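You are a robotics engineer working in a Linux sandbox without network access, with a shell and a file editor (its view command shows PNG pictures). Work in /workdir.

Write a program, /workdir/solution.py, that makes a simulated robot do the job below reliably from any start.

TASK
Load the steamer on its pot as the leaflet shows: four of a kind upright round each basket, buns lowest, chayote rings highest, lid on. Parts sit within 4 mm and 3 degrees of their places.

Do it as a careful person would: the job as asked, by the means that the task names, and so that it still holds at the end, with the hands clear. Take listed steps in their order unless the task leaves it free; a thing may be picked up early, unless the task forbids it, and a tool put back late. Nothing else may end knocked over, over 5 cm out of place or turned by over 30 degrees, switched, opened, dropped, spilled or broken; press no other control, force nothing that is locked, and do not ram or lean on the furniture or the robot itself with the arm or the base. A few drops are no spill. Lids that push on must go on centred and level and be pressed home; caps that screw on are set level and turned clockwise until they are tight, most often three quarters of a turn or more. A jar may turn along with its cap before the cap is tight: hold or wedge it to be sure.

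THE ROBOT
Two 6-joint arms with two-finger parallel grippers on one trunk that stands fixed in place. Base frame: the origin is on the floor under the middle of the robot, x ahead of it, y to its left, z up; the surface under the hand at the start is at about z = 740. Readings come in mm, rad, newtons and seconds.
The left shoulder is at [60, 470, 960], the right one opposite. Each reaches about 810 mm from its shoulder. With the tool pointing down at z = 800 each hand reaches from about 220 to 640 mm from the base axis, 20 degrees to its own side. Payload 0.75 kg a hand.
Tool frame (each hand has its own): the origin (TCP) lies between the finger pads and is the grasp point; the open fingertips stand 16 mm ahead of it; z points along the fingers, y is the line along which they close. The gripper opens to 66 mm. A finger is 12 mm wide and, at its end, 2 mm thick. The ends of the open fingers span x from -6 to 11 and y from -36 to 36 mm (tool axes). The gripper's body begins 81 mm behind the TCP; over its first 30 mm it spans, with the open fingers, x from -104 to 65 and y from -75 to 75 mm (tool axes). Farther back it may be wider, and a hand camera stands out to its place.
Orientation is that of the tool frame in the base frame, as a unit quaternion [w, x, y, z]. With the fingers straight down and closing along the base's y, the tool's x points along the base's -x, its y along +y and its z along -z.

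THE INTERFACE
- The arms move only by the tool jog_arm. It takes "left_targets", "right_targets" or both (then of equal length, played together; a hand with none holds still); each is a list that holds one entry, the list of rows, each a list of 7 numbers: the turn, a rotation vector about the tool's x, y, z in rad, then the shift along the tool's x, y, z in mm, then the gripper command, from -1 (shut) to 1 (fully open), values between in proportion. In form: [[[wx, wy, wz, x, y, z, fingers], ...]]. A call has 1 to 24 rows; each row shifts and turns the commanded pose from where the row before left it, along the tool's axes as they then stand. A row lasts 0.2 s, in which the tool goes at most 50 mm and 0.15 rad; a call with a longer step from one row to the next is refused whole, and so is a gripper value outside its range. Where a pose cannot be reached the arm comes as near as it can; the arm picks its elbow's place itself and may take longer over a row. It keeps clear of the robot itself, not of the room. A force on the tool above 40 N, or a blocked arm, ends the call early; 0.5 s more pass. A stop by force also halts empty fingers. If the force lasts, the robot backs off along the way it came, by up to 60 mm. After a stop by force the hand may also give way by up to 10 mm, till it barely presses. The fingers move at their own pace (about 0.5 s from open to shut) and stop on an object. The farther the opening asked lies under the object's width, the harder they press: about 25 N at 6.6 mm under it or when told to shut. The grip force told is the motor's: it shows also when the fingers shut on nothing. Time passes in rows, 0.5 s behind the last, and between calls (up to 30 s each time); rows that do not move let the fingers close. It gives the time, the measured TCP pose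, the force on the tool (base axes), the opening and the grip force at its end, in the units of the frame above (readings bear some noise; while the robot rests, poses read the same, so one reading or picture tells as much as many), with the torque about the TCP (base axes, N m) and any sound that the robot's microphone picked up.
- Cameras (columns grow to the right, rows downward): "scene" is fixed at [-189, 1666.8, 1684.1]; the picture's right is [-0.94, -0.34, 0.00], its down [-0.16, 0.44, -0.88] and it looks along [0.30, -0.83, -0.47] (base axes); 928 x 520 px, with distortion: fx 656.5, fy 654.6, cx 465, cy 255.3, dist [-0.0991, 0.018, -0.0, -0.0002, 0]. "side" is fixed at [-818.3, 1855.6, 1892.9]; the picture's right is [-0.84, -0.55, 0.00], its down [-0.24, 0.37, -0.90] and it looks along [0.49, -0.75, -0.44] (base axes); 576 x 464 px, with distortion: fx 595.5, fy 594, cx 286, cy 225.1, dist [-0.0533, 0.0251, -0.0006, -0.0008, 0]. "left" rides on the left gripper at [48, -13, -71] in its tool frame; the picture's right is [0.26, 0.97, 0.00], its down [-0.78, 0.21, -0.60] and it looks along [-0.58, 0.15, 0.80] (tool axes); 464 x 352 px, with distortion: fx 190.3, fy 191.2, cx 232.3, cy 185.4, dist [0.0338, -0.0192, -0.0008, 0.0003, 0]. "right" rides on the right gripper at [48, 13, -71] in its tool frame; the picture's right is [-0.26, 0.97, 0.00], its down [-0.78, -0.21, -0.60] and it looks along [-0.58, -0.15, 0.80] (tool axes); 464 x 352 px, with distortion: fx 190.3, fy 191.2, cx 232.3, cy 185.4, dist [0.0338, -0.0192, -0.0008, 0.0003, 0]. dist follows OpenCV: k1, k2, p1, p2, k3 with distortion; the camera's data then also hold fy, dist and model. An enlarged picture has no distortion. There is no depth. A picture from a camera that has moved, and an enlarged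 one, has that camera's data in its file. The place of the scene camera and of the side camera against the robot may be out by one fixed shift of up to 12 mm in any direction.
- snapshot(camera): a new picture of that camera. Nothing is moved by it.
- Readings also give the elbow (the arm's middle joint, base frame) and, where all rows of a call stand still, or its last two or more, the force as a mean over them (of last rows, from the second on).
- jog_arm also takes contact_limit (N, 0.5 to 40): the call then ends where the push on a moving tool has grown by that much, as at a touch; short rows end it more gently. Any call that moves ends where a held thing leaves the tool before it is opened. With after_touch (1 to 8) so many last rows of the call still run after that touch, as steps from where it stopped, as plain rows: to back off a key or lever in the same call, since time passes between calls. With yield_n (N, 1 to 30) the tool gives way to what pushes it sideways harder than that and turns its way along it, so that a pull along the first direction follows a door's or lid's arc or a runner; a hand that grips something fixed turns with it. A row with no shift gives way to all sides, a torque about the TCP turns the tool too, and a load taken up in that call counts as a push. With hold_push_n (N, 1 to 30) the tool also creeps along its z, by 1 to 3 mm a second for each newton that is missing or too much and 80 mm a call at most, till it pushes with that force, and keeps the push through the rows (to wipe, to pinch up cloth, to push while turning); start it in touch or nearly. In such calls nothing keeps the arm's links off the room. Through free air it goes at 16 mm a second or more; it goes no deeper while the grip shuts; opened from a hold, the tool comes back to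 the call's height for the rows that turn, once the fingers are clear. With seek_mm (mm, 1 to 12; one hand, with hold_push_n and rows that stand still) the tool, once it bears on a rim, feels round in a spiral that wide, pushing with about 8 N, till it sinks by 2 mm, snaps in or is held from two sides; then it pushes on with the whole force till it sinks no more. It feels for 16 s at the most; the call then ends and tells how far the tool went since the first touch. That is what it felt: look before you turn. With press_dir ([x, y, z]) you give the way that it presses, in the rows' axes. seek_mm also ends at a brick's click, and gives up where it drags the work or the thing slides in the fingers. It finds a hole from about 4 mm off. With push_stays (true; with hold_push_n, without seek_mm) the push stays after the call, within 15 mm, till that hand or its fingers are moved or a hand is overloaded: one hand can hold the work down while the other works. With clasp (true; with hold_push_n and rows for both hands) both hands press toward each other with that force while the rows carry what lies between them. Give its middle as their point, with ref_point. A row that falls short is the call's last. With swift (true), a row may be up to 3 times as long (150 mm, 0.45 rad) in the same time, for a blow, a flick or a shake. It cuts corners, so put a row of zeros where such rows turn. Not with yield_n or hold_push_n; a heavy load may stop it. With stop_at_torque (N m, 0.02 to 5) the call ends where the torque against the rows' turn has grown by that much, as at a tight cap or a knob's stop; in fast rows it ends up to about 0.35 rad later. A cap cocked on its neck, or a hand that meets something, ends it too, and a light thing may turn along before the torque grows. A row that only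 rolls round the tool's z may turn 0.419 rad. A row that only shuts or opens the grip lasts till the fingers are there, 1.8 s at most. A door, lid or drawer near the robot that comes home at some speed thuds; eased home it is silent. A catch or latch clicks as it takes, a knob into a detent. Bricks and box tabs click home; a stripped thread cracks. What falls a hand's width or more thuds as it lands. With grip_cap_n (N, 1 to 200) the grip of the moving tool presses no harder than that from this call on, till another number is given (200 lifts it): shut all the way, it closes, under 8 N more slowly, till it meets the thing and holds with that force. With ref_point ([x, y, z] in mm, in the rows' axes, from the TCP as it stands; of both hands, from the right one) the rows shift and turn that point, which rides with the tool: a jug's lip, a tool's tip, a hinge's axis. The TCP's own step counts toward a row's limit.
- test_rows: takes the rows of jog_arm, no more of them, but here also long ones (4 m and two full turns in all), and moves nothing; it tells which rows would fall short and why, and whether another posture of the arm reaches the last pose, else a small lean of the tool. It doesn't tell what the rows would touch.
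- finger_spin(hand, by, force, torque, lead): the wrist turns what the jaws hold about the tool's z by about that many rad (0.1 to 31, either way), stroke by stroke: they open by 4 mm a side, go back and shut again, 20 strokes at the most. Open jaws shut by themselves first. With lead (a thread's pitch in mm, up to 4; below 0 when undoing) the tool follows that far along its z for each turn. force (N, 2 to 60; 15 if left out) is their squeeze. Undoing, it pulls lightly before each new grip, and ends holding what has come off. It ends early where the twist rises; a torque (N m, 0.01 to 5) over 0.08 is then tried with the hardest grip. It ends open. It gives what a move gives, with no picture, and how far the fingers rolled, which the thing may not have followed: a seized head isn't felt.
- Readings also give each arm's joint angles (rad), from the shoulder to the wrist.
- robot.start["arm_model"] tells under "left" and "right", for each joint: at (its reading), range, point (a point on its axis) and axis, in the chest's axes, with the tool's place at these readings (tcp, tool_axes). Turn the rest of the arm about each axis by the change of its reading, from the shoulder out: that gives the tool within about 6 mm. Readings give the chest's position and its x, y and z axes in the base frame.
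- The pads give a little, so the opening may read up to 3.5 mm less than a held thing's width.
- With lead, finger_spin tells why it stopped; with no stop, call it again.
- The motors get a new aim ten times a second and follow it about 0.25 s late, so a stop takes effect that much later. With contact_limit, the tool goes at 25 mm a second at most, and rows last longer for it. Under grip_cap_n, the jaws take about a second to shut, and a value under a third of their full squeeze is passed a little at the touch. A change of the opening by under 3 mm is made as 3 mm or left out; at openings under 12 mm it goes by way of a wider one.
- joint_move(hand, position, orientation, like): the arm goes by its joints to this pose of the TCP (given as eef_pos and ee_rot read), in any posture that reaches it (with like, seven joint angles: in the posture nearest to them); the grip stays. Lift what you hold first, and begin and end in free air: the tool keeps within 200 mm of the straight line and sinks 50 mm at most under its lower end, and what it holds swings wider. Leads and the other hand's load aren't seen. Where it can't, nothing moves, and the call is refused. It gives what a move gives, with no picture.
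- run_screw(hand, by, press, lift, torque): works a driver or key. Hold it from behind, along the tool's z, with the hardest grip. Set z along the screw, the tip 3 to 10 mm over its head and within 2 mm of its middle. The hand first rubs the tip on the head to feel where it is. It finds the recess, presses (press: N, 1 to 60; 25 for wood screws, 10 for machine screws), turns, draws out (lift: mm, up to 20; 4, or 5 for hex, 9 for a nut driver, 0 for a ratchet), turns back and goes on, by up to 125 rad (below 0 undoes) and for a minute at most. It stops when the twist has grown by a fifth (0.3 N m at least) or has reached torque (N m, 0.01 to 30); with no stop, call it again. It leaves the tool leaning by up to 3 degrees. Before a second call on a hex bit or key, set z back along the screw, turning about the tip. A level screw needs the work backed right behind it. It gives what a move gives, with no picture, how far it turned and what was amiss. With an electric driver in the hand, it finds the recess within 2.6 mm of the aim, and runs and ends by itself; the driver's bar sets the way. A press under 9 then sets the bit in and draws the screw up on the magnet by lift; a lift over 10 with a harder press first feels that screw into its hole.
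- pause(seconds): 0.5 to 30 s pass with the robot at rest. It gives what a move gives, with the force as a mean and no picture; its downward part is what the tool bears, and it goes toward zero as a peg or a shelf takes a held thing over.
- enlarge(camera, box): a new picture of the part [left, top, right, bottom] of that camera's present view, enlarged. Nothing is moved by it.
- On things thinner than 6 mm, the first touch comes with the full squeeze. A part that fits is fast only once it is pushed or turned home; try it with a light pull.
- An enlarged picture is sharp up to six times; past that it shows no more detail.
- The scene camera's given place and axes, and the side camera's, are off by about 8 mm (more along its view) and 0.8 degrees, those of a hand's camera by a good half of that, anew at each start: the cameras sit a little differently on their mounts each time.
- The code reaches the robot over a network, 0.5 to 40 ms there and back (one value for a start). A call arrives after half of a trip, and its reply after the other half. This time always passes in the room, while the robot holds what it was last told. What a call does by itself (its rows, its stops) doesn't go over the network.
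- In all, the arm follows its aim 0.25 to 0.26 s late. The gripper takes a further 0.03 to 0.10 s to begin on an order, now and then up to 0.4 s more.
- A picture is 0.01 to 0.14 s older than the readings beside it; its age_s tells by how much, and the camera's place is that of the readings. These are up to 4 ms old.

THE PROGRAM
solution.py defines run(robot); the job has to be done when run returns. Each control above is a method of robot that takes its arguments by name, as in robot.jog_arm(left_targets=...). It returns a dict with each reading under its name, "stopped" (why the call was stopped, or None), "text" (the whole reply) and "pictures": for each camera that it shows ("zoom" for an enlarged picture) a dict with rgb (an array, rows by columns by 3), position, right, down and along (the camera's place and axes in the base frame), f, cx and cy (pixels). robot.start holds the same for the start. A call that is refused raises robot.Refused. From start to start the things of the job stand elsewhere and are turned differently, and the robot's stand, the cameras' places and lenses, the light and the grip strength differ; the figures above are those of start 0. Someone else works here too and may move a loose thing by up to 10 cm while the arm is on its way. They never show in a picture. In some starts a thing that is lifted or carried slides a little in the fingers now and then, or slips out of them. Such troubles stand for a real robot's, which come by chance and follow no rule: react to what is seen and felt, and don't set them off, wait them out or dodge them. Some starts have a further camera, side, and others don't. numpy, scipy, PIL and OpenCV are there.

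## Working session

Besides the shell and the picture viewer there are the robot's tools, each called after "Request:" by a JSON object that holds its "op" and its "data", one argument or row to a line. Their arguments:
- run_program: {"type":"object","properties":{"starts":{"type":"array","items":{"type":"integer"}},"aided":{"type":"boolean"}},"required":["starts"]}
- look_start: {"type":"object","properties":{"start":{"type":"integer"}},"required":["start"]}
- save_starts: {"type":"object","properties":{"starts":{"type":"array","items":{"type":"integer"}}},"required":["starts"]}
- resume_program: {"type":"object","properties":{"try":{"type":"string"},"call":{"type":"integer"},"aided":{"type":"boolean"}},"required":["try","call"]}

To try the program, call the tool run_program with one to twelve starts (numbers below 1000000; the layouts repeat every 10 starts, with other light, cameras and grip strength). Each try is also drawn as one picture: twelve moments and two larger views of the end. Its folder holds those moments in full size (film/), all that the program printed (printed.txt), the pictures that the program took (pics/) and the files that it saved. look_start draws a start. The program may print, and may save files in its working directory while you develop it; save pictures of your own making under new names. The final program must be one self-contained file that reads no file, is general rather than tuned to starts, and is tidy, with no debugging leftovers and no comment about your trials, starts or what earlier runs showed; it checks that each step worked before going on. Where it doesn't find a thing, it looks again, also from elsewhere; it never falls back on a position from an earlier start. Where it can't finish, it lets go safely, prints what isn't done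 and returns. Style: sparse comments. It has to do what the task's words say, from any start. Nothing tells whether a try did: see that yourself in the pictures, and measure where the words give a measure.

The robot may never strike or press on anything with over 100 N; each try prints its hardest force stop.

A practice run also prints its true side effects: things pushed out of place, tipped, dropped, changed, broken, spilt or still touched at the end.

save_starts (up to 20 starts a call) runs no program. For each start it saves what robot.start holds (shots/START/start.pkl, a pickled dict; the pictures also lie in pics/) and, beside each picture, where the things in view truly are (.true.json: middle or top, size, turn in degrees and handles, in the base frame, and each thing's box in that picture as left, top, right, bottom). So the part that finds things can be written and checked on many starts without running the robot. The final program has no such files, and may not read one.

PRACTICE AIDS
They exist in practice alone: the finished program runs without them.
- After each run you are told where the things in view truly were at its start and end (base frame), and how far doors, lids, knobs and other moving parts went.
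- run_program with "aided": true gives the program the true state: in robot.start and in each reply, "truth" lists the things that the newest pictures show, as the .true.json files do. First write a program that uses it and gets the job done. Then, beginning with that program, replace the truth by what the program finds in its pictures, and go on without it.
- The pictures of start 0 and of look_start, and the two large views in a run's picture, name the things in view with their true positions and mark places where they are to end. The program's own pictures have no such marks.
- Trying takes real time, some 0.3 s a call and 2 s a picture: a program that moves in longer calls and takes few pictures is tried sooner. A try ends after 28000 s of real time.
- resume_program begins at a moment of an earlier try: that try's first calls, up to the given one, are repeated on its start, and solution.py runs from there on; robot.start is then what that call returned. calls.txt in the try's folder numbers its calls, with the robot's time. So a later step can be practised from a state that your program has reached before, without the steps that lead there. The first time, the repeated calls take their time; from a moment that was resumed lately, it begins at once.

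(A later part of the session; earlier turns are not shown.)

View /workdir/v/a.png

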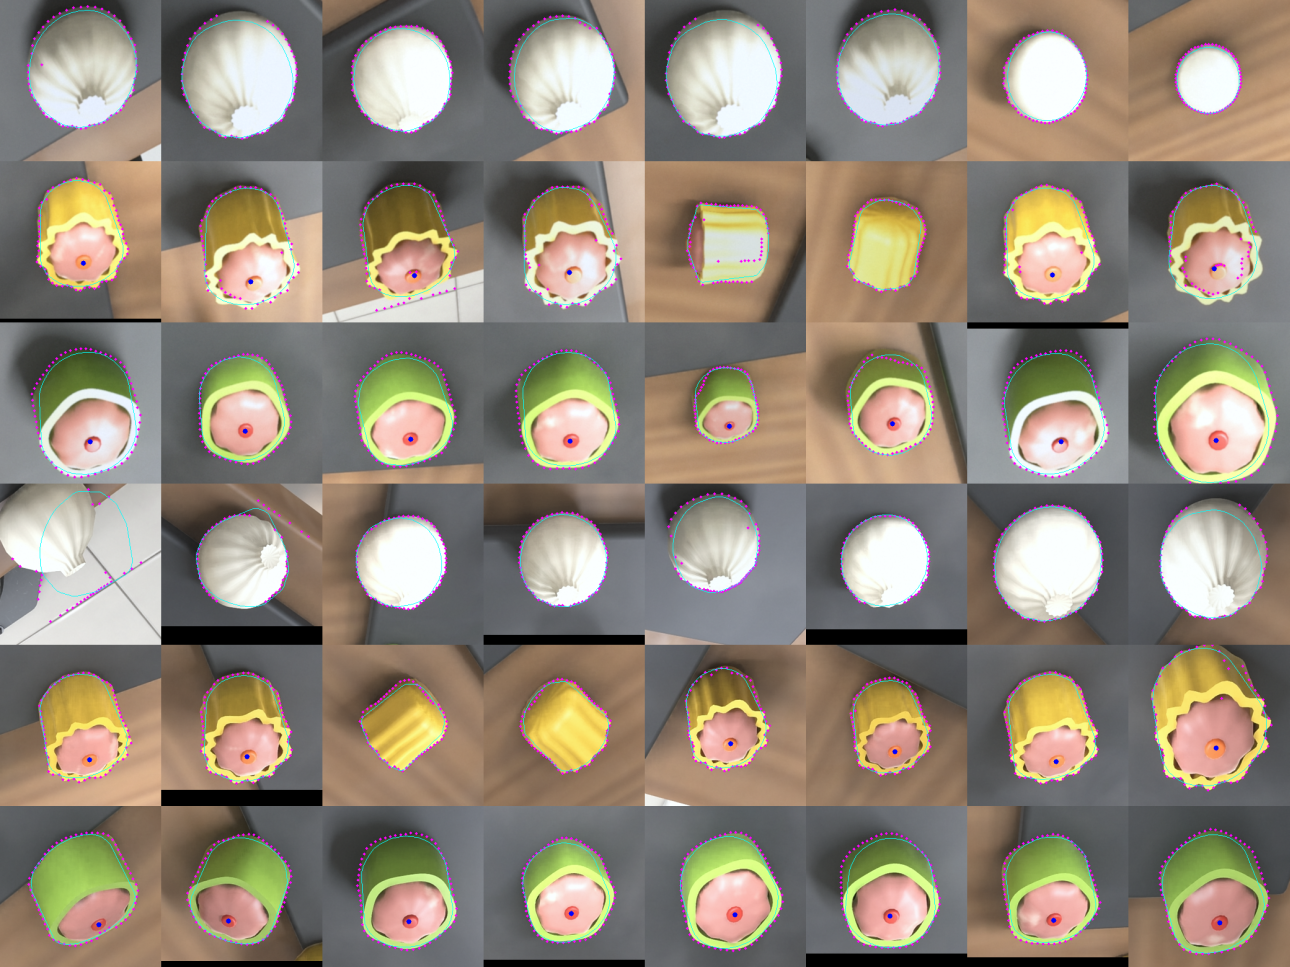

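```bash
cd /workdir; ls -la . src dev runs; wc -l src/*.py; cat src/a_geo.py src/b_view.py
```

```text
.:
total 108
drwxr-xr-x 10 agent agent  4096 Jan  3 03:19 .
drwxr-xr-x 22 root  root   4096 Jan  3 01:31 ..
drwxr-xr-x  2 agent agent  4096 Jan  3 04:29 __pycache__
drwxr-xr-x  2 agent agent  4096 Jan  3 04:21 dev
-rw-r--r--  1 agent agent   795 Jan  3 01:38 mosaic.py
drwxr-xr-x  2 agent agent  4096 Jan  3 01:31 pics
-rw-r--r--  1 agent agent   380 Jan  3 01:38 rect.py
drwxr-xr-x 27 agent agent  4096 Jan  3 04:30 runs
drwxr-xr-x 22 agent agent  4096 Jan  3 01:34 shots
-rw-r--r--  1 agent agent 54052 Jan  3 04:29 solution.py
drwxr-xr-x  2 agent agent  4096 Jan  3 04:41 src
drwxr-xr-x  3 agent agent  4096 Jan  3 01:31 start0
-rw-r--r--  1 agent agent   671 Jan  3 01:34 tab.py
drwxr-xr-x  2 agent agent  4096 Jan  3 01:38 v

dev:
total 68
drwxr-xr-x  2 agent agent 4096 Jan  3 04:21 .
drwxr-xr-x 10 agent agent 4096 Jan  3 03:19 ..
-rw-r--r--  1 agent agent 1110 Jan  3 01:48 an1.py
-rw-r--r--  1 agent agent  720 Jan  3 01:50 an2.py
-rw-r--r--  1 agent agent 3152 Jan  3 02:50 an3.py
-rw-r--r--  1 agent agent 2180 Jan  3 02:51 an4.py
-rw-r--r--  1 agent agent  783 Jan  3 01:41 base0.py
-rwxr-xr-x  1 agent agent  164 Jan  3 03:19 build.sh
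-rw-r--r--  1 agent agent 1524 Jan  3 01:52 exp0.py
-rw-r--r--  1 agent agent 2600 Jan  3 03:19 exp1.py
-rw-r--r--  1 agent agent 1045 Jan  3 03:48 exp2.py
-rw-r--r--  1 agent agent 1283 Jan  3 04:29 exp3.py
-rw-r--r--  1 agent agent 1011 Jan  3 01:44 kin0.py
-rw-r--r--  1 agent agent 3650 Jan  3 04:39 load.py
-rw-r--r--  1 agent agent 1847 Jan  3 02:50 rim0.py
-rw-r--r--  1 agent agent 1746 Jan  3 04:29 spy.py
-rw-r--r--  1 agent agent 2846 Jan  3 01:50 truepose.py

runs:
total 108
drwxr-xr-x 27 agent agent 4096 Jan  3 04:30 .
drwxr-xr-x 10 agent agent 4096 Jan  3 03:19 ..
drwxr-xr-x  3 agent agent 4096 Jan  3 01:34 002_start1
drwxr-xr-x  4 agent agent 4096 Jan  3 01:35 003_start0
drwxr-xr-x  4 agent agent 4096 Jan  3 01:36 004_start0
drwxr-xr-x  4 agent agent 4096 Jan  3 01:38 005_start0
drwxr-xr-x  4 agent agent 4096 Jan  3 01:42 006_start0
drwxr-xr-x  4 agent agent 4096 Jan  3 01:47 007_start0
drwxr-xr-x  4 agent agent 4096 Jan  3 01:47 007_start11
drwxr-xr-x  4 agent agent 4096 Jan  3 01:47 007_start24
drwxr-xr-x  4 agent agent 4096 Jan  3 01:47 007_start35
drwxr-xr-x  4 agent agent 4096 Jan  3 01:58 008_start0
drwxr-xr-x  4 agent agent 4096 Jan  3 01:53 008_start17
drwxr-xr-x  4 agent agent 4096 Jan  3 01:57 008_start21
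drwxr-xr-x  4 agent agent 4096 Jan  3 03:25 009_start10
drwxr-xr-x  4 agent agent 4096 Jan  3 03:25 009_start11
drwxr-xr-x  4 agent agent 4096 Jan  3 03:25 009_start3
drwxr-xr-x  4 agent agent 4096 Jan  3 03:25 009_start6
drwxr-xr-x  4 agent agent 4096 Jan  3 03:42 010_start10
drwxr-xr-x  4 agent agent 4096 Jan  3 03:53 011_start0
drwxr-xr-x  4 agent agent 4096 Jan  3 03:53 011_start1
drwxr-xr-x  4 agent agent 4096 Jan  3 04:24 012_start3
drwxr-xr-x  4 agent agent 4096 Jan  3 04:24 012_start4
drwxr-xr-x  4 agent agent 4096 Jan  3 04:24 012_start7
drwxr-xr-x  4 agent agent 4096 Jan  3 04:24 012_start9
drwxr-xr-x  4 agent agent 4096 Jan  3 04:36 013_start4
drwxr-xr-x  4 agent agent 4096 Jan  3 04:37 013_start9

src:
total 80
drwxr-xr-x  2 agent agent  4096 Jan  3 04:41 .
drwxr-xr-x 10 agent agent  4096 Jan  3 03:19 ..
-rw-r--r--  1 agent agent  7537 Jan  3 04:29 a_geo.py
-rw-r--r--  1 agent agent 10142 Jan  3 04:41 b_view.py
-rw-r--r--  1 agent agent  3033 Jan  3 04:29 c_a_ware.py
-rw-r--r--  1 agent agent  8726 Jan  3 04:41 c_b_food.py
-rw-r--r--  1 agent agent  4782 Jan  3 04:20 d_calib.py
-rw-r--r--  1 agent agent 12282 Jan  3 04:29 e_arm.py
-rw-r--r--  1 agent agent  7907 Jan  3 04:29 f_scene.py
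-rw-r--r--  1 agent agent  5340 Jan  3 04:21 g_ware.py
  204 src/a_geo.py
  205 src/b_view.py
   64 src/c_a_ware.py
  173 src/c_b_food.py
   91 src/d_calib.py
  248 src/e_arm.py
  175 src/f_scene.py
  118 src/g_ware.py
 1278 total
"""Load a dim sum steamer: three baskets on the pot, four pieces of food in each, lid on top.

Lengths are in mm and angles in rad. All things are found with the hand cameras.
"""
import itertools
from dataclasses import dataclass, field

import cv2
import numpy as np
from scipy.ndimage import gaussian_filter1d
from scipy.optimize import least_squares
from scipy.signal import fftconvolve
from scipy.spatial.transform import Rotation

TABLE, MAT = 740.0, 750.0
POT_RIM = 810.0
POT_BAND, BASKET_BAND = (77.0, 69.0), (74.7, 69.7)
BASKET_HEIGHT, BASKET_PITCH, BASKET_DEPTH = 56.0, 48.0, 43.5
SLAT_PITCH = 15.0
SLOT_RADIUS = 37.0

SHOULDER = {'left': np.array([60.0, 470.0, 960.0]), 'right': np.array([60.0, -470.0, 960.0])}
UPPER_ARM, FOREARM, HAND = np.array([59.55, 0.0, 300.0]), 300.0, 199.75
ELBOW_STRAIGHT = np.arctan2(UPPER_ARM[0], UPPER_ARM[2])
JOINT_LOW = np.array([-1.9, -1.2, ELBOW_STRAIGHT + 0.28, -1.6, 0.25, -2.85])
JOINT_HIGH = np.array([1.9, 1.13, 2.7, 1.6, 2.08, 2.85])
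FINGERTIP = np.array([3.5, 0.0, 16.0])
FINGER_OUTLINE = np.array([[11.8, 7.7, 0.5], [8.4, 0.7, 16.8], [-1.5, 0.3, 15.7], [-6.4, 1.5, 0.5]])
LINE_OF_SIGHT = np.array([-0.26, 0.0, 0.966])
UP = np.array([0.0, 0.0, 1.0])


class Trouble(Exception):
    """A step could not be done."""


# ---------------------------------------------------------------- geometry

def norm(v):
    return np.linalg.norm(v, axis=-1)


def unit(v):
    return v / norm(v)[..., None]


def wrap(angle, period=2 * np.pi):
    return (angle + period / 2) % period - period / 2


def heading(angle):
    return np.stack([np.cos(angle), np.sin(angle), np.zeros_like(angle)], -1)


def bearing(v):
    return np.arctan2(v[..., 1], v[..., 0])


def at_height(p, z):
    return np.array([p[0], p[1], z])


def apply(R, v):
    return (R @ np.asarray(v)[..., None])[..., 0]


def turn(vector):
    return Rotation.from_rotvec(vector).as_matrix()


def turn_vector(R):
    return Rotation.from_matrix(R).as_rotvec()


def about(k, angle):
    c, s = np.cos(angle), np.sin(angle)
    R = np.zeros(np.shape(angle) + (3, 3))
    i, j = (k + 1) % 3, (k + 2) % 3
    R[..., k, k], R[..., i, i], R[..., j, j], R[..., j, i], R[..., i, j] = 1, c, c, s, -s
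    return R


def tool_axes(yaw, lean=0.0):
    """Fingers down, then leant so that they point toward the heading yaw."""
    return about(2, yaw) @ about(1, np.pi - lean)


def tilt_of(axis):
    return np.arccos(np.clip(axis[2], -1, 1))


def grid(*axes):
    return [a.ravel() for a in np.meshgrid(*axes, indexing='ij')]


def degrees(start, stop, step):
    return np.radians(np.arange(start, stop + step / 2, step))


def chain(q):
    """TCP, tool axes, elbow and wrist, measured from the shoulder."""
    upper = about(2, q[..., 0]) @ about(1, q[..., 1])
    fore = upper @ about(1, q[..., 2])
    R = fore @ about(2, q[..., 3]) @ about(1, q[..., 4]) @ about(2, q[..., 5])
    elbow = upper @ UPPER_ARM
    wrist = elbow + FOREARM * fore[..., 2]
    return wrist + HAND * R[..., 2], R, elbow, wrist


def solve_chain(p, R):
    """Joint angles for a TCP measured from the shoulder; out of reach, the elbow comes out straight."""
    w = p - HAND * R[..., 2]
    upper = norm(UPPER_ARM)
    bend = np.arccos(np.clip((norm(w) ** 2 - upper ** 2 - FOREARM ** 2) / (2 * upper * FOREARM), -1, 1))
    pan, elbow = bearing(w), bend + ELBOW_STRAIGHT
    lift = (np.arctan2(norm(w[..., :2]), w[..., 2]) - ELBOW_STRAIGHT
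            - np.arctan2(FOREARM * np.sin(bend), upper + FOREARM * np.cos(bend)))
    M = np.swapaxes(about(2, pan) @ about(1, lift + elbow), -1, -2) @ R
    return np.stack([pan, lift, elbow, np.arctan2(M[..., 1, 2], M[..., 0, 2]),
                     np.arccos(np.clip(M[..., 2, 2], -1, 1)), np.arctan2(M[..., 2, 1], -M[..., 2, 0])], -1)


def gravity_torques(q):
    _, R, elbow, wrist = chain(q)
    pitch = heading(q[..., 0] + np.pi / 2)
    fore = (wrist - elbow) / FOREARM
    hand = wrist + R @ np.array([-8.0, 0.0, 90.0])
    levers = [(0.8 * elbow / 2 + 0.7 * (elbow + wrist) / 2 + 0.8 * hand, pitch),
              (0.7 * (wrist - elbow) / 2 + 0.8 * (hand - elbow), pitch),
              (0.8 * (hand - wrist), fore),
              (0.8 * (hand - wrist), unit(np.cross(fore, R[..., 2]) + 1e-9))]
    torques = np.zeros(q.shape)
    for j, (lever, axis) in enumerate(levers, 1):
        torques[..., j] = (np.cross(lever, -UP) * axis).sum(-1) * 0.00981
    return torques


def joint_margin(q):
    return np.minimum(q - JOINT_LOW, JOINT_HIGH - q).min(-1)


def gripper_points(width):
    """Points on the fingers and on the gripper's body, in tool axes."""
    s = np.arange(0.0, 67.0, 3.0)
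    inner, outer = width / 2 + 0 * s, width / 2 + 2 + np.minimum(0.47 * s, 29)
    front, back = 9.3 + 0.316 * s, -0.3 - 0.42 * s
    fingers = [np.c_[x, side * y, 16 - s] for side in (-1, 1)
               for x, y in ((front, inner), (front, outer), (back, inner), (back, outer), ((front + back) / 2, outer))]
    boxes = [((-22, 22), np.linspace(-76, 76, 7), (-62, -81, -105)),
             ((40, 66), (-24, 0, 24), (-60, -85)),
             ((-125, -100, -60), (-36, 0, 36), (-81, -110, -140)),
             ((-35, 35), (-35, 35), (-120, -160, -200, -230))]
    return np.concatenate(fingers), np.concatenate([np.stack(grid(*box), -1) for box in boxes]).astype(float)


def read_pose(reply, side):
    w, x, y, z = reply[side + '_ee_rot']
    return np.array(reply[side + '_eef_pos'], float), Rotation.from_quat([x, y, z, w]).as_matrix()


def picture_axes(picture):
    return Rotation.from_matrix(np.stack([picture['right'], picture['down'], picture['along']], 1)).as_matrix()


class ArmModel:
    """Where the hand and its camera truly are, given the joint readings."""

    # base shift, base tilt, joint offsets, give of joints 1 to 4 per N m, camera shift, camera turn
    SPREAD = np.r_[8, 8, 20, 0.006, 0.006, [0.015] * 3, [0.05] * 3, 0.0015, 0.0015, 0.004, 0.004, [4] * 3, [0.006] * 3]

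    def __init__(self, side, start):
        p, R = read_pose(start, side)
        picture = start['pictures'][side]
        self.shoulder = SHOULDER[side]
        self.mount_at, self.mount_axes = R.T @ (picture['position'] - p), R.T @ picture_axes(picture)
        self.lens = np.array([picture['f'], picture['cx'], picture['cy']])
        self.white = np.ones(3, np.float32)
        self.set(np.zeros(len(self.SPREAD)))

    def set(self, errors):
        self.errors = errors
        e = errors * self.SPREAD
        self.base, self.base_axes = self.shoulder + e[:3], turn([e[3], e[4], 0])
        self.offsets, self.give = e[5:11], np.r_[0, e[11:15], 0]
        self.camera_at, self.camera_axes = self.mount_at + e[15:18], turn(e[18:21]) @ self.mount_axes

    def pose(self, q, torques=None):
        p, R = chain(q + self.offsets + self.give * (gravity_torques(q) if torques is None else torques))[:2]
        return self.base + p @ self.base_axes.T, self.base_axes @ R

    def camera(self, q, torques=None):
        p, R = self.pose(q, torques)
        return p + R @ self.camera_at, R @ self.camera_axes

    def joints(self, p, R):
        q = solve_chain((p - self.base) @ self.base_axes, self.base_axes.T @ R)
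        straight = q[..., 2] <= ELBOW_STRAIGHT
        q = q - self.offsets - self.give * gravity_torques(q - self.offsets)
        q[..., 2] = np.where(straight, 0.0, q[..., 2])
        return q

    def joints_of_picture(self, picture):
        R = picture_axes(picture) @ self.mount_axes.T
        return solve_chain(np.asarray(picture['position']) - R @ self.mount_at - self.shoulder, R)


# ---------------------------------------------------------------- pictures

def sample(image, pixels):
    shape = pixels.shape[:-1]
    u = np.nan_to_num(pixels).clip(-9e3, 9e3).astype(np.float32).reshape(shape[0], -1, 2)
    values = cv2.remap(image, u[..., 0], u[..., 1], cv2.INTER_LINEAR, borderMode=cv2.BORDER_CONSTANT)
    return values.reshape(shape + image.shape[2:])


def blur(image, sigma):
    return cv2.GaussianBlur(image.astype(np.float32), (0, 0), sigma)


def circle(centre, radius, count=120, axis=UP):
    across = unit(np.cross([0.0, 1.0, 0.0], axis))
    angle = np.linspace(0, 2 * np.pi, count, endpoint=False)[:, None]
    return centre + radius * (np.cos(angle) * across + np.sin(angle) * np.cross(axis, across))


class View:
    """An undistorted picture of a hand camera, placed by the arm's model."""

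    def __init__(self, model, picture, width):
        self.model, self.width = model, width
        self.q = model.joints_of_picture(picture)
        self.focal = np.array([picture['f'], picture.get('fy', picture['f'])])
        self.middle = np.array([picture['cx'], picture['cy']])
        self.zoom = picture['f'] / model.lens[0]
        K = np.array([[self.focal[0], 0, self.middle[0]], [0, self.focal[1], self.middle[1]], [0, 0, 1]])
        self.size = picture['rgb'].shape[1::-1]
        maps = cv2.initUndistortRectifyMap(K, np.array(picture.get('dist', np.zeros(5))), None, K, self.size, cv2.CV_32FC1)
        self.rgb = cv2.remap(picture['rgb'], *maps, cv2.INTER_CUBIC, borderMode=cv2.BORDER_REPLICATE) * model.white
        self.inside = (maps[0] > 1) & (maps[0] < self.size[0] - 2) & (maps[1] > 1) & (maps[1] < self.size[1] - 2)
        red, green, blue = cv2.split(np.log(blur(self.rgb, 0.7) + 4))
        self.redness, self.yellowness, self.light = red - green, green - blue, np.log(self.rgb.max(2) + 10)
        self.place()

    def place(self, margin=2.0):
        self.at, self.axes = self.model.camera(self.q)
        self.tcp, self.tool = self.model.pose(self.q)
        hidden = np.zeros(self.size[::-1], np.uint8)
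        s = np.array([-margin, 20, 40, 55, 72])
        for side in (-1, 1):
            points = [np.c_[x, side * y, 16 - s] for x in (9.3 + 0.316 * s + margin, -0.3 - 0.42 * s - margin)
                      for y in (self.width / 2 - margin + 0 * s, self.width / 2 + 2 + margin + np.minimum(0.47 * s, 29))]
            outline = self.project(self.tcp + np.concatenate(points) @ self.tool.T).clip(-3e3, 3e3)
            cv2.fillConvexPoly(hidden, cv2.convexHull(outline.round().astype(np.int32)), 1)
        self.free = (self.inside & (hidden == 0)).astype(np.float32)

    def project(self, points):
        local = (points - self.at) @ self.axes
        return local[..., :2] / np.maximum(local[..., 2:], 1.0) * self.focal + self.middle

    def local_rays(self, pixels):
        flat = (np.asarray(pixels) - self.middle) / self.focal
        return np.concatenate([flat, np.ones_like(flat[..., :1])], -1)

    def rays(self, pixels):
        return self.local_rays(pixels) @ self.axes.T

    def on_plane(self, pixels, z):
        rays = self.rays(pixels)
        return self.at + rays * ((z - self.at[2]) / np.minimum(rays[..., 2], -1e-3))[..., None]

    def sees(self, points):
        return sample(self.free, self.project(points)) > 0.99

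    def plan_view(self, centre, half, step):
        """The level square round a point: its points, their pixels and where they are in sight."""
        offsets = np.arange(-half, half + step / 2, step)
        points = centre + np.stack([*np.meshgrid(offsets, offsets, indexing='ij'), np.zeros((len(offsets),) * 2)], -1)
        pixels = self.project(points)
        steep = self.at[2] - centre[2] > 0.42 * norm(points - self.at)
        return points, pixels, (sample(self.free, pixels) > 0.99) & steep

    def bamboo(self):
        return (self.redness > 0) & (self.redness < 0.4) & (self.yellowness > 0.13 + 0.8 * self.redness)

    def balance_white(self):
        """Takes the camera's colour cast from the fingers, which are grey."""
        self.place(-1.5)
        colours = self.rgb[self.inside & (self.free == 0) & (self.light > 3.5) & (self.light < 4.8)] + 4
        self.model.white = np.median(colours[:, 1:2] / colours, 0).astype(np.float32)


# ---------------------------------------------------------------- rims

@dataclass
class Sighting:
    """Rays from a camera to a circle, or to a point if the radius is zero."""
    view: View
    centre: np.ndarray
    axis: np.ndarray
    radius: float
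    rays: np.ndarray
    weights: np.ndarray
    share: float


def rim_edges(view, centre, axis, band, reach):
    """Rays to the middle of a rim's top face, sought within reach pixels of where it should be."""
    points = [circle(centre, radius, axis=axis) for radius in band]
    outer, inner = (view.project(p) for p in points)
    along = np.roll(outer, -1, 0) - np.roll(outer, 1, 0)
    normals = unit(along[:, ::-1] * [1, -1] + 1e-9)
    normals *= np.sign(((outer - inner) * normals).sum(1))[:, None] * view.zoom
    seen = view.sees(points[0]) & view.sees(points[1])
    if seen.sum() < 12:
        return None
    outer, inner, normals, points = outer[seen], inner[seen], normals[seen], [p[seen] for p in points]
    steps = np.arange(-reach - 2, reach + 2.01, 0.25)
    slopes = [4 * gaussian_filter1d(sample(view.rgb, edge[:, None] + steps[:, None] * normals[:, None]), 2.5, axis=1, order=1)
              for edge in (outer, inner)]
    strengths = [norm(slope) / 1.7 for slope in slopes]
    if band == BASKET_BAND:
        strengths[1] = np.maximum(slopes[1][..., :2].mean(2), 0)
    both = np.sqrt(strengths[0] * strengths[1]) * (np.abs(steps) <= reach)
    near = np.abs(np.arange(len(steps)) - both.argmax(1)[:, None]) <= 6
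    rows, shifts, heights = np.arange(len(outer)), [], []
    for strength in strengths:
        k = np.where(near, strength, -1).argmax(1).clip(1, len(steps) - 2)
        a, b, c = strength[rows, k - 1], strength[rows, k], strength[rows, k + 1]
        shifts.append(steps[k] + 0.125 * np.clip((a - c) / (a - 2 * b + c - 1e-9), -4, 4))
        heights.append(b)
    middle = view.project((points[0] + points[1]) / 2) + np.mean(shifts, 0)[:, None] * normals
    per_mm = ((outer - inner) * normals).sum(1) / (band[0] - band[1]) / view.zoom ** 2
    contrast = np.sqrt(heights[0] * heights[1])
    good = (contrast > 2.5) & (np.min(heights, 0) > 0.8)
    return view.local_rays(middle[good]), (np.minimum(per_mm, 2.0) * np.minimum(contrast / 8, 1))[good], seen.sum()


def rim_misses(at, rays, centre, axis, radius):
    reach = (centre - at) @ axis / (rays @ axis)
    return norm(at + rays * reach[:, None] - centre) - radius


def tilted(x):
    return np.array([x[0], x[1], np.sqrt(1 - min(x[0] ** 2 + x[1] ** 2, 0.9))])


def fit_rim(views, centre, band, loose=(10, 10, 10, 0.05, 0.05), reaches=(7, 4, 2, 1.5), axis=UP):
    """Middle and axis of a rim near a guess, with what each view shows of it."""
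    guess = np.r_[centre, axis[:2]]
    x = guess.copy()
    for reach in reaches:
        found = [(view, rim_edges(view, x[:3], tilted(x[3:]), band, reach)) for view in views]
        found = [(view, *edges) for view, edges in found if edges and len(edges[0]) > 10]
        if not found:
            return None

        def misses(x):
            return [rim_misses(view.at, rays @ view.axes.T, x[:3], tilted(x[3:]), np.mean(band)) * weights
                    for view, rays, weights, _ in found]

        x = least_squares(lambda x: np.concatenate(misses(x) + [0.5 * (x - guess) / loose]), x, loss='cauchy',
                          f_scale=max(reach / 4, 0.5), x_scale=[1, 1, 1, 0.02, 0.02], max_nfev=15).x
    sightings = []
    for (view, rays, weights, tried), miss in zip(found, misses(x)):
        good = np.abs(miss) < 0.6
        sightings.append(Sighting(view, x[:3], tilted(x[3:]), np.mean(band), rays[good], weights[good], good.sum() / tried))
    return x[:3], tilted(x[3:]), sightings


def peaks(score, floor, apart):
    score = score.copy()
    for _ in range(8):
        i, j = np.unravel_index(score.argmax(), score.shape)
        if score[i, j] < floor:
            return
        yield i, j
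        score[max(i - apart, 0):i + apart, max(j - apart, 0):j + apart] = -np.inf


def find_rims(view, band, centre, half, unsure):
    """Rims of one kind in a level square; unsure is the camera's possible error of aim."""
    step = 2.0
    points, pixels, seen = view.plan_view(centre, half, step)
    radius = np.hypot(*np.mgrid[-50:51, -50:51]) * step

    def mean_under(image, kernel, least):
        cover = fftconvolve(seen.astype(np.float32), kernel / kernel.sum(), 'same')
        return fftconvolve(image * seen, kernel / kernel.sum(), 'same') / np.maximum(cover, least)

    sizes = np.arange(-1, 1.01, 0.25) * unsure * 100 if unsure > 0.01 else [0.0]
    if band == BASKET_BAND:
        green = np.log(sample(view.rgb[..., 1], pixels) + 20)
        ridge = np.clip(blur(green, 0.8) - blur(green, 3), -0.04, 0.08) / 0.08 * sample(blur(view.bamboo(), 1), pixels)
        scores = [mean_under(ridge, 1.0 * (np.abs(radius - 72 - size) < 2.2), 0.7) for size in sizes]
    else:
        grey = sample(np.clip((0.28 - np.abs(view.redness + view.yellowness)) / 0.12, 0, 1), pixels)
        scores = [mean_under(grey, 1.0 * (np.abs(radius - 70 - size) < 6), 0.7)
                  - 1.5 * mean_under(grey, 1.0 * (np.abs(radius - 86 - size) < 6), 0.3) for size in sizes]
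    found = []
    for i, j in peaks(np.max(scores, 0), 0.2, 25):
        scale = 1 + sizes[np.argmax([score[i, j] for score in scores])] / 74
        loose = np.array([10, 10, 5, 0.03, 0.03]) + unsure * np.array([100, 100, 200, 1, 1])
        fit = fit_rim([view], view.at + (points[i, j] - view.at) / scale, band, loose, (6, 4, 3, 2, 1.5))
        if fit and fit[2][0].share > 0.65 and len(fit[2][0].rays) > 45:
            sighting = fit[2][0]
            sighting.centre = view.on_plane(view.project(fit[0]), centre[2])
            if all(norm(sighting.centre - other.centre) > 100 for other in found):
                found.append(sighting)
    return found
```

```bash
cd /workdir; cat src/c_a_ware.py src/c_b_food.py src/d_calib.py
```

```text
# ---------------------------------------------------------------- pot, baskets and lid

@dataclass(eq=False)
class Thing:
    """Pot, basket and lid are placed by the middle of their top, food by the middle of its body."""
    kind: str
    at: np.ndarray
    axes: np.ndarray

    @property
    def yaw(self):
        return bearing(self.axes[:, 0])

    @property
    def tilt(self):
        return tilt_of(self.axes[:, 2])


def tipped(axis):
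    """The shortest turn that takes the vertical to an axis."""
    return turn(unit(np.cross(UP, axis) + [1e-9, 0, 0]) * tilt_of(axis))


def stripes(views, at, axis, depth, pitch):
    """Axes whose x lies across the stripes on a round floor, and the stripes' contrast."""
    step, size, axes = 1.5, 1024, tipped(axis)
    flat = np.stack(np.meshgrid(*[np.arange(-60, 61, step)] * 2, indexing='ij'), -1)
    points = at - depth * axis + flat @ axes[:, :2].T
    power, area = np.zeros((size, size)), 1.0
    for view in views:
        ways = points - view.at
        mouth = view.at + ways * ((at - view.at) @ axis / (ways @ axis))[..., None]
        seen = view.sees(points) & (norm(flat) < 60) & (norm(mouth - at) < 66)
        shade = np.log(sample(view.rgb[..., 1], view.project(points)) + 10)
        shade = (shade - blur(shade * seen, 5) / (blur(seen, 5) + 1e-6)) * blur(seen, 1.5) * seen
        power += np.abs(np.fft.fft2(shade, (size, size))) ** 2
        area += seen.sum() ** 2.0
    waves = np.stack(np.meshgrid(*[np.fft.fftfreq(size, step)] * 2, indexing='ij'), -1)
    power *= np.abs(norm(waves) * pitch - 1) < 0.15
    peak = waves.reshape(-1, 2)[power.argmax()]
    weights = (power - 0.6 * power.max()).clip(0) * (norm(waves - peak) < 0.2 / pitch)
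    return axes @ about(2, bearing(np.tensordot(weights, waves))), np.sqrt(power.max() / area)


def handle_yaw(views, at):
    """Heading of the line through the pot's two handles, and how well they stand out."""
    bars = [(x, side * 22, 0, 1) for x in (84, 88, 92, 96) for side in (-1, 1)] + [(102.5, y, 1, 0) for y in (-12, -4, 4, 12)]
    bars = np.array(bars + [(-x, y, dx, dy) for x, y, dx, dy in bars])
    flat = bars[:, :2] + np.array([0, -7.5, 7.5])[:, None, None] * bars[:, 2:]
    angles = degrees(0, 179.75, 0.25)
    points = at - 17 * UP + np.einsum('aij,knj->akni', about(2, angles)[:, :, :2], flat)
    scores, counts = np.zeros(len(angles)), np.zeros(len(angles))
    for view in views:
        ways = unit(view.at - points)
        seen = view.sees(points) & (norm(points + ways * (17 / ways[..., 2:]) - at) > 78)
        shade = sample(view.light, view.project(points))
        scores += (np.clip(shade[:, 1:].min(1) - shade[:, 0], -0.1, 1.0) * seen.all(1)).sum(1)
        counts += seen.all(1).sum(1)
    scores /= np.maximum(counts, counts.max() / 2 + 1)
    offsets = wrap(angles - angles[scores.argmax()], np.pi)
    weights = (scores - 0.7 * scores.max()).clip(0) * (np.abs(offsets) < 0.1) + 1e-12
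    return angles[scores.argmax()] + np.average(offsets, weights=weights), scores.max()


# ---------------------------------------------------------------- food

@dataclass
class Food:
    """Measures of one kind; profile holds (radius, height) pairs, heights counted from its middle."""
    profile: np.ndarray
    width: float
    grip: float
    dot: float = 0.0

    @property
    def foot(self):
        return -self.profile[0, 1]

    def extent(self, rise):
        """How far the body reaches along directions with this part along its axis."""
        return (np.sqrt(1 - rise.clip(-1, 1)[..., None] ** 2) * self.profile[:, 0] + rise[..., None] * self.profile[:, 1]).max(-1)


FOODS = {
    'bun': Food(np.array([[10, -15], [14.5, -12], [17, -6], [16.5, -1], [13, 5], [3.5, 15]]), 34.0, -4.0),
    'dumpling': Food(np.array([[11, -16], [13.5, -13], [15.3, 11], [2.5, 16]]), 30.0, 6.0, 15.0),
    'chayote': Food(np.array([[15.5, -13.3], [16.3, -11], [16.3, 9.5], [2.5, 13.5]]), 33.0, 4.0, 12.5),
}


def ramp(value, low, high):
    return np.clip((value - low) / (high - low), 0, 1)


def colour_maps(view, kind, pixels):
    """A map that is high on this kind of food, and one that is high on the filling."""
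    red, yellow, rgb = sample(view.redness, pixels), sample(view.yellowness, pixels), sample(view.rgb, pixels)
    if kind == 'bun':
        return 1.6 * np.log(rgb[..., 2] + 10) - ramp(np.abs(red) + yellow, 0.15, 0.45), 0 * red
    filling = ramp(red - yellow, 0.08, 0.18) * ramp(red, 0.08, 0.16)
    if kind == 'chayote':
        return ramp(-red, -0.04, 0.05) * ramp(yellow, 0.08, 0.2), filling
    return ramp(yellow - red, 0.2, 0.45) * ramp(red, -0.06, 0.0), filling


def disc(inner, outer, step):
    radius = np.hypot(*np.mgrid[-outer:outer + step / 2:step, -outer:outer + step / 2:step])
    kernel = (radius >= inner) & (radius <= outer)
    return kernel.astype(np.float32) / kernel.sum()


def spot_food(view, centre, half):
    """Rough places of the food in a level square."""
    points, pixels, seen = view.plan_view(centre, half, 2.0)
    whole = cv2.filter2D(seen.astype(np.float32), -1, disc(0, 20, 2)) > 0.97
    ring = np.round(circle(np.zeros(3), 16, 12)[:, :2]).astype(int)
    found = []
    for kind in FOODS:
        body, filling = colour_maps(view, kind, pixels)
        inside = cv2.filter2D(body, -1, disc(0, 12 if kind == 'bun' else 18, 2))
        around = np.sort([np.roll(np.where(seen, blur(body, 1.5), np.median(body[seen]) if seen.any() else 0), shift, (0, 1))
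                          for shift in ring], 0)[-4]
        score = (inside - around) * whole
        if kind == 'bun':
            colour = cv2.filter2D(sample(np.abs(view.redness) + np.abs(view.yellowness), pixels), -1, disc(0, 10, 2))
            score *= 0.45 * (colour < 0.24)
        else:
            score += 0.6 * np.minimum(cv2.filter2D(filling, -1, disc(0, 18, 2)), score.clip(0))
        found += [(score[i, j], Thing(kind, points[i, j], np.eye(3))) for i, j in peaks(score, 0.25, 13)]
    found.sort(key=lambda pair: -pair[0])
    return [thing for k, (_, thing) in enumerate(found) if all(norm(thing.at - other.at) > 24 for _, other in found[:k])]


@dataclass
class Outline:
    """What one view shows of a piece of food: rays to its edge, to its filling and to the dot on it."""
    view: View
    middle: np.ndarray
    rays: np.ndarray
    tried: int
    filling: np.ndarray = None
    dot: np.ndarray = None


def outline(view, kind, near, reach):
    step, half = 0.4, 28.0 + reach
    across = tipped(unit(view.at - near))[:, :2]
    offsets = np.arange(-half, half + step / 2, step)
    flat = np.stack(np.meshgrid(offsets, offsets), -1)
    pixels = view.project(near + flat @ across.T)
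    free = sample(view.free, pixels)
    body, filling = colour_maps(view, kind, pixels)
    rgb = sample(view.rgb, pixels)
    inside = cv2.filter2D(np.where(free > 0.99, np.maximum(body, filling), body.mean()), -1, disc(0, 17, step))
    middle = flat.reshape(-1, 2)[np.where(norm(flat) <= reach, inside - 2e-4 * norm(flat) ** 2, -np.inf).argmax()]
    if kind != 'bun':
        body = np.maximum(np.maximum(body, filling), ramp(rgb.min(-1), 195, 225))

    def ray(spot):
        return unit(near + spot @ across.T - view.at)

    radii = np.arange(8.0, 27.0, step / 2)
    spokes = middle + heading(degrees(0, 354, 6))[:, None, :2] * radii[:, None]
    falls = -gaussian_filter1d(sample(blur(body, 0.8), (spokes + half) / step), 2, axis=1, order=1) * 5
    best = (falls.clip(0, 0.5) * (1 + 0.04 * radii) + 0.2 * falls).argmax(1)
    rows, open_view = np.arange(len(best)), sample(free, (spokes + half) / step) > 0.99
    in_sight = open_view[:, radii < 19].all(1)
    good = in_sight & open_view[rows, np.minimum(best + 4, len(radii) - 1)] & (falls[rows, best] > 0.15)
    found = Outline(view, ray(middle), ray(spokes[rows, best][good]), in_sight.sum())
    filling = filling * (norm(flat - middle) < 21) * (free > 0.99)
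    area = filling.sum() * step ** 2
    if area > 25:
        centre = np.tensordot(filling, flat) / filling.sum()
        found.filling = ray(centre)
        warmth = np.log((rgb[..., 0] + 10) / (rgb[..., 2] + 10))
        ring = np.sort([np.roll(blur(warmth, 1.5), shift, (0, 1)) for shift in circle(np.zeros(3), 11, 8)[:, :2].round().astype(int)], 0)
        score = (blur(warmth, 3) - ring[-2]) * (norm(flat - centre) < 7)
        if area > 130 and score.max() > 0.08:
            weights = (score - score.max() / 2).clip(0) * (norm(flat - flat.reshape(-1, 2)[score.argmax()]) < 4)
            found.dot = ray(np.tensordot(weights, flat) / weights.sum())
    return found


def all_directions(count):
    k = np.arange(count)
    z = 1 - 2 * k / (count - 1)
    return heading(2.39996 * k) * np.sqrt(1 - z * z)[:, None] + z[:, None] * UP


def fit_food(kind, outlines, near, firm, axis, sure, ground=None):
    """The pose that best explains the outlines, and the share of their edge that it fits.

    firm weighs the distance from near, sure the turn away from axis; the piece rests on ground if that is given.
    """
    food, fans, eyes, spots = FOODS[kind], [], [], []
    for seen in outlines:
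        outward = unit(seen.rays * (seen.rays @ seen.middle)[:, None] - seen.middle)
        swing = degrees(-48, 48, 8)[:, None]
        fans.append(outward[:, None] * np.cos(swing) + np.cross(seen.rays, outward)[:, None] * np.sin(swing))
        eyes.append(np.tile(seen.view.at, (len(seen.rays), 1)))
        for ray, height, weight in ((seen.filling, food.dot - 3, 0.7), (seen.dot, food.dot, 3.0)):
            if ray is not None:
                spots += [(normal, normal @ seen.view.at, height, weight) for normal in tipped(ray)[:, :2].T]
    fans = np.concatenate(fans)
    if len(fans) < 12:
        return None, 0.0
    levels = (fans * np.concatenate(eyes)[:, None]).sum(-1)
    fixed = [(row / norm(row), row @ near / norm(row), 0, norm(row)) for row in firm]
    normals, offsets, heights, weights = (np.array(column) for column in zip(*spots, *fixed))
    soft = np.arange(len(weights)) < len(spots)
    axes, centre = np.vstack([axis, all_directions(160)]), near
    for spread in (0.15, 0.05, 0.017, 0.0):
        reaches = levels - food.extent(np.einsum('ai,rki->ark', axes, fans))
        goals = offsets - heights * (axes @ normals.T)
        if ground is not None:
            goals[:, -1] = ground + food.extent(-axes[:, 2])
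        centres = np.tile(centre, (len(axes), 1))
        for scale in (4, 2, 1, 1):
            gaps = reaches - np.einsum('ai,rki->ark', centres, fans)
            rows = np.concatenate([fans[np.arange(len(fans)), gaps.argmax(-1)], np.tile(normals, (len(axes), 1, 1))], 1)
            misses = np.c_[gaps.max(-1), goals - centres @ normals.T]
            scales = np.r_[np.full(len(fans), scale), np.where(soft, 3 * scale / weights, 1e3)]
            trust = np.r_[np.ones(len(fans)), weights ** 2] / (1 + (misses / scales) ** 2)
            weighted = np.swapaxes(rows * trust[..., None], 1, 2)
            centres = centres + np.linalg.solve(weighted @ rows, weighted @ misses[..., None])[..., 0]
        costs = (np.r_[np.ones(len(fans)), weights ** 2] * scales ** 2 * np.log1p((misses / scales) ** 2)).sum(1)
        costs += np.minimum(sure * (1 - axes @ axis), sure / 10)
        for seen in outlines if food.dot else []:
            facing = -axes @ seen.middle
            costs += 40 * ramp(facing, 0.1, 0.5) if seen.filling is None else 40 * ramp(-facing, 0.2, 0.5)
        best = costs.argmin()
        centre, top = centres[best], axes[best]
        axes = unit(top + spread * np.stack(grid(*[np.arange(-2, 3)] * 2), -1) @ tipped(top)[:, :2].T)
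    share = (np.abs(misses[best, :len(fans)]) < 1.6).sum() / sum(seen.tried for seen in outlines)
    return Thing(kind, centre, tipped(top)), share


# ---------------------------------------------------------------- calibration

@dataclass(eq=False)
class Mark:
    """A thing that stands still and is seen in several views."""
    kind: str
    at: np.ndarray
    loose: tuple
    sightings: list = field(default_factory=list)


def enter_sighting(marks, kind, sighting, loose, gate):
    known = [mark for mark in marks if mark.kind == kind and norm(mark.at - sighting.centre) < gate]
    if not known:
        marks.append(Mark(kind, sighting.centre, loose))
    min(known or marks[-1:], key=lambda mark: norm(mark.at - sighting.centre)).sightings.append(sighting)


def finger_edges(views):
    """Finds the fingertips' outline, which alone stays sharp in the mean of several views."""
    view = views[0]
    corners = (FINGER_OUTLINE + [0, view.width / 2, 0]) * np.array([[[1, -1, 1]], [[1, 1, 1]]])
    sides = np.repeat(np.diff(corners, axis=1), 4, 1)
    points = np.repeat(corners[:, :3], 4, 1) + np.tile([0.2, 0.4, 0.6, 0.8], 3)[:, None] * sides
    ways = unit(sides) * np.array([-1, 1])[:, None, None]
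    pixels, further = (view.project(view.tcp + p @ view.tool.T) for p in (points, points + ways))
    slopes = np.dstack(np.gradient(blur(np.mean([v.rgb.mean(2) for v in views], 0), 0.7))[::-1])
    shifts, steps = np.stack(grid(*[np.arange(-12, 12.1, 0.5)] * 2), -1), np.arange(-3, 3.01, 0.1)
    found = []
    for edge, normals in zip(pixels, unit(further - pixels)[..., ::-1] * [-1, 1]):
        rises = (sample(slopes, edge + shifts[:, None]) * normals).sum(-1)
        edge = edge + shifts[np.sqrt(rises.clip(0)).sum(1).argmax()]
        rises = (sample(slopes, edge[:, None] + steps[:, None] * normals[:, None]) * normals[:, None]).sum(-1)
        rises = (rises - rises.max(1, keepdims=True) / 2).clip(0) + 1e-9
        found.append(edge + ((rises * steps).sum(1) / rises.sum(1))[:, None] * normals)
    return points, ways, unit(view.local_rays(np.array(found)))


def adjust(model, marks, fingers=None):
    """Fits the arm's errors and the marks' places to all sightings; gives the errors' covariance."""
    marks = [mark for mark in marks if mark.sightings]
    pairs = [(i, sighting) for i, mark in enumerate(marks) for sighting in mark.sightings]
    q = np.array([sighting.view.q for _, sighting in pairs])
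    torques = gravity_torques(q)
    thinned = [slice(None, None, max(len(sighting.rays) // 30, 1)) for _, sighting in pairs]
    rays = np.concatenate([s.rays[part] for (_, s), part in zip(pairs, thinned)])
    weights = np.concatenate([s.weights[part] for (_, s), part in zip(pairs, thinned)])
    which = np.concatenate([np.full(len(s.rays[part]), k) for k, ((_, s), part) in enumerate(zip(pairs, thinned))])
    owner = np.array([i for i, _ in pairs])[which]
    radius = np.array([s.radius for _, s in pairs])[which]
    rim, count = radius > 0, len(model.SPREAD)
    places, loose = np.array([mark.at for mark in marks]), np.array([mark.loose for mark in marks], float)

    def misses(x):
        model.set(x[:count])
        at, axes = model.camera(q, torques)
        ways, offsets = apply(axes[which], rays), (places + x[count:].reshape(-1, 3) * loose)[owner] - at[which]
        flat = ways[rim] * (offsets[rim, 2] / ways[rim, 2])[:, None] - offsets[rim]
        parts = [(norm(flat) - radius[rim]) * weights[rim] / 0.5,
                 (np.cross(unit(ways[~rim]), offsets[~rim]) * weights[~rim, None]).ravel()]
        if fingers:
            planes = unit(np.cross(fingers[0] - model.camera_at, fingers[1]))
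            parts.append((fingers[2] @ model.camera_axes.T * planes).sum(-1).ravel() * 500)
        return np.concatenate(parts)

    x = np.r_[model.errors, np.zeros(places.size)]
    for scale in (30.0, 8.0, 3.0, 1.5, 1.5):
        miss = misses(x)
        slopes = np.stack([(misses(x + step) - miss) / 1e-3 for step in 1e-3 * np.eye(len(x))], 1)
        trust = 1 / (1 + (miss / scale) ** 2)
        normal = slopes.T @ (slopes * trust[:, None]) + np.eye(len(x))
        x = x - np.linalg.solve(normal, slopes.T @ (trust * miss) + x)
    miss = misses(x)
    for mark, place, move in zip(marks, places, x[count:].reshape(-1, 3) * loose):
        mark.at = place + move
    return np.linalg.inv(normal)[:count, :count]


def uncertainty(model, covariance, q):
    """Standard errors of the camera's aim and of the TCP's height in a posture."""
    errors, slopes = model.errors, []
    p, R = model.pose(q)
    for step in 1e-3 * np.eye(len(errors)):
        model.set(errors + step)
        moved, turned = model.pose(q)
        slopes.append(np.r_[turn_vector(turned @ R.T)[:2], (moved - p)[2]] / 1e-3)
    model.set(errors)
    variances = np.diag(np.array(slopes).T @ covariance @ np.array(slopes))
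    return np.sqrt(variances[:2].sum()), np.sqrt(variances[2])
```

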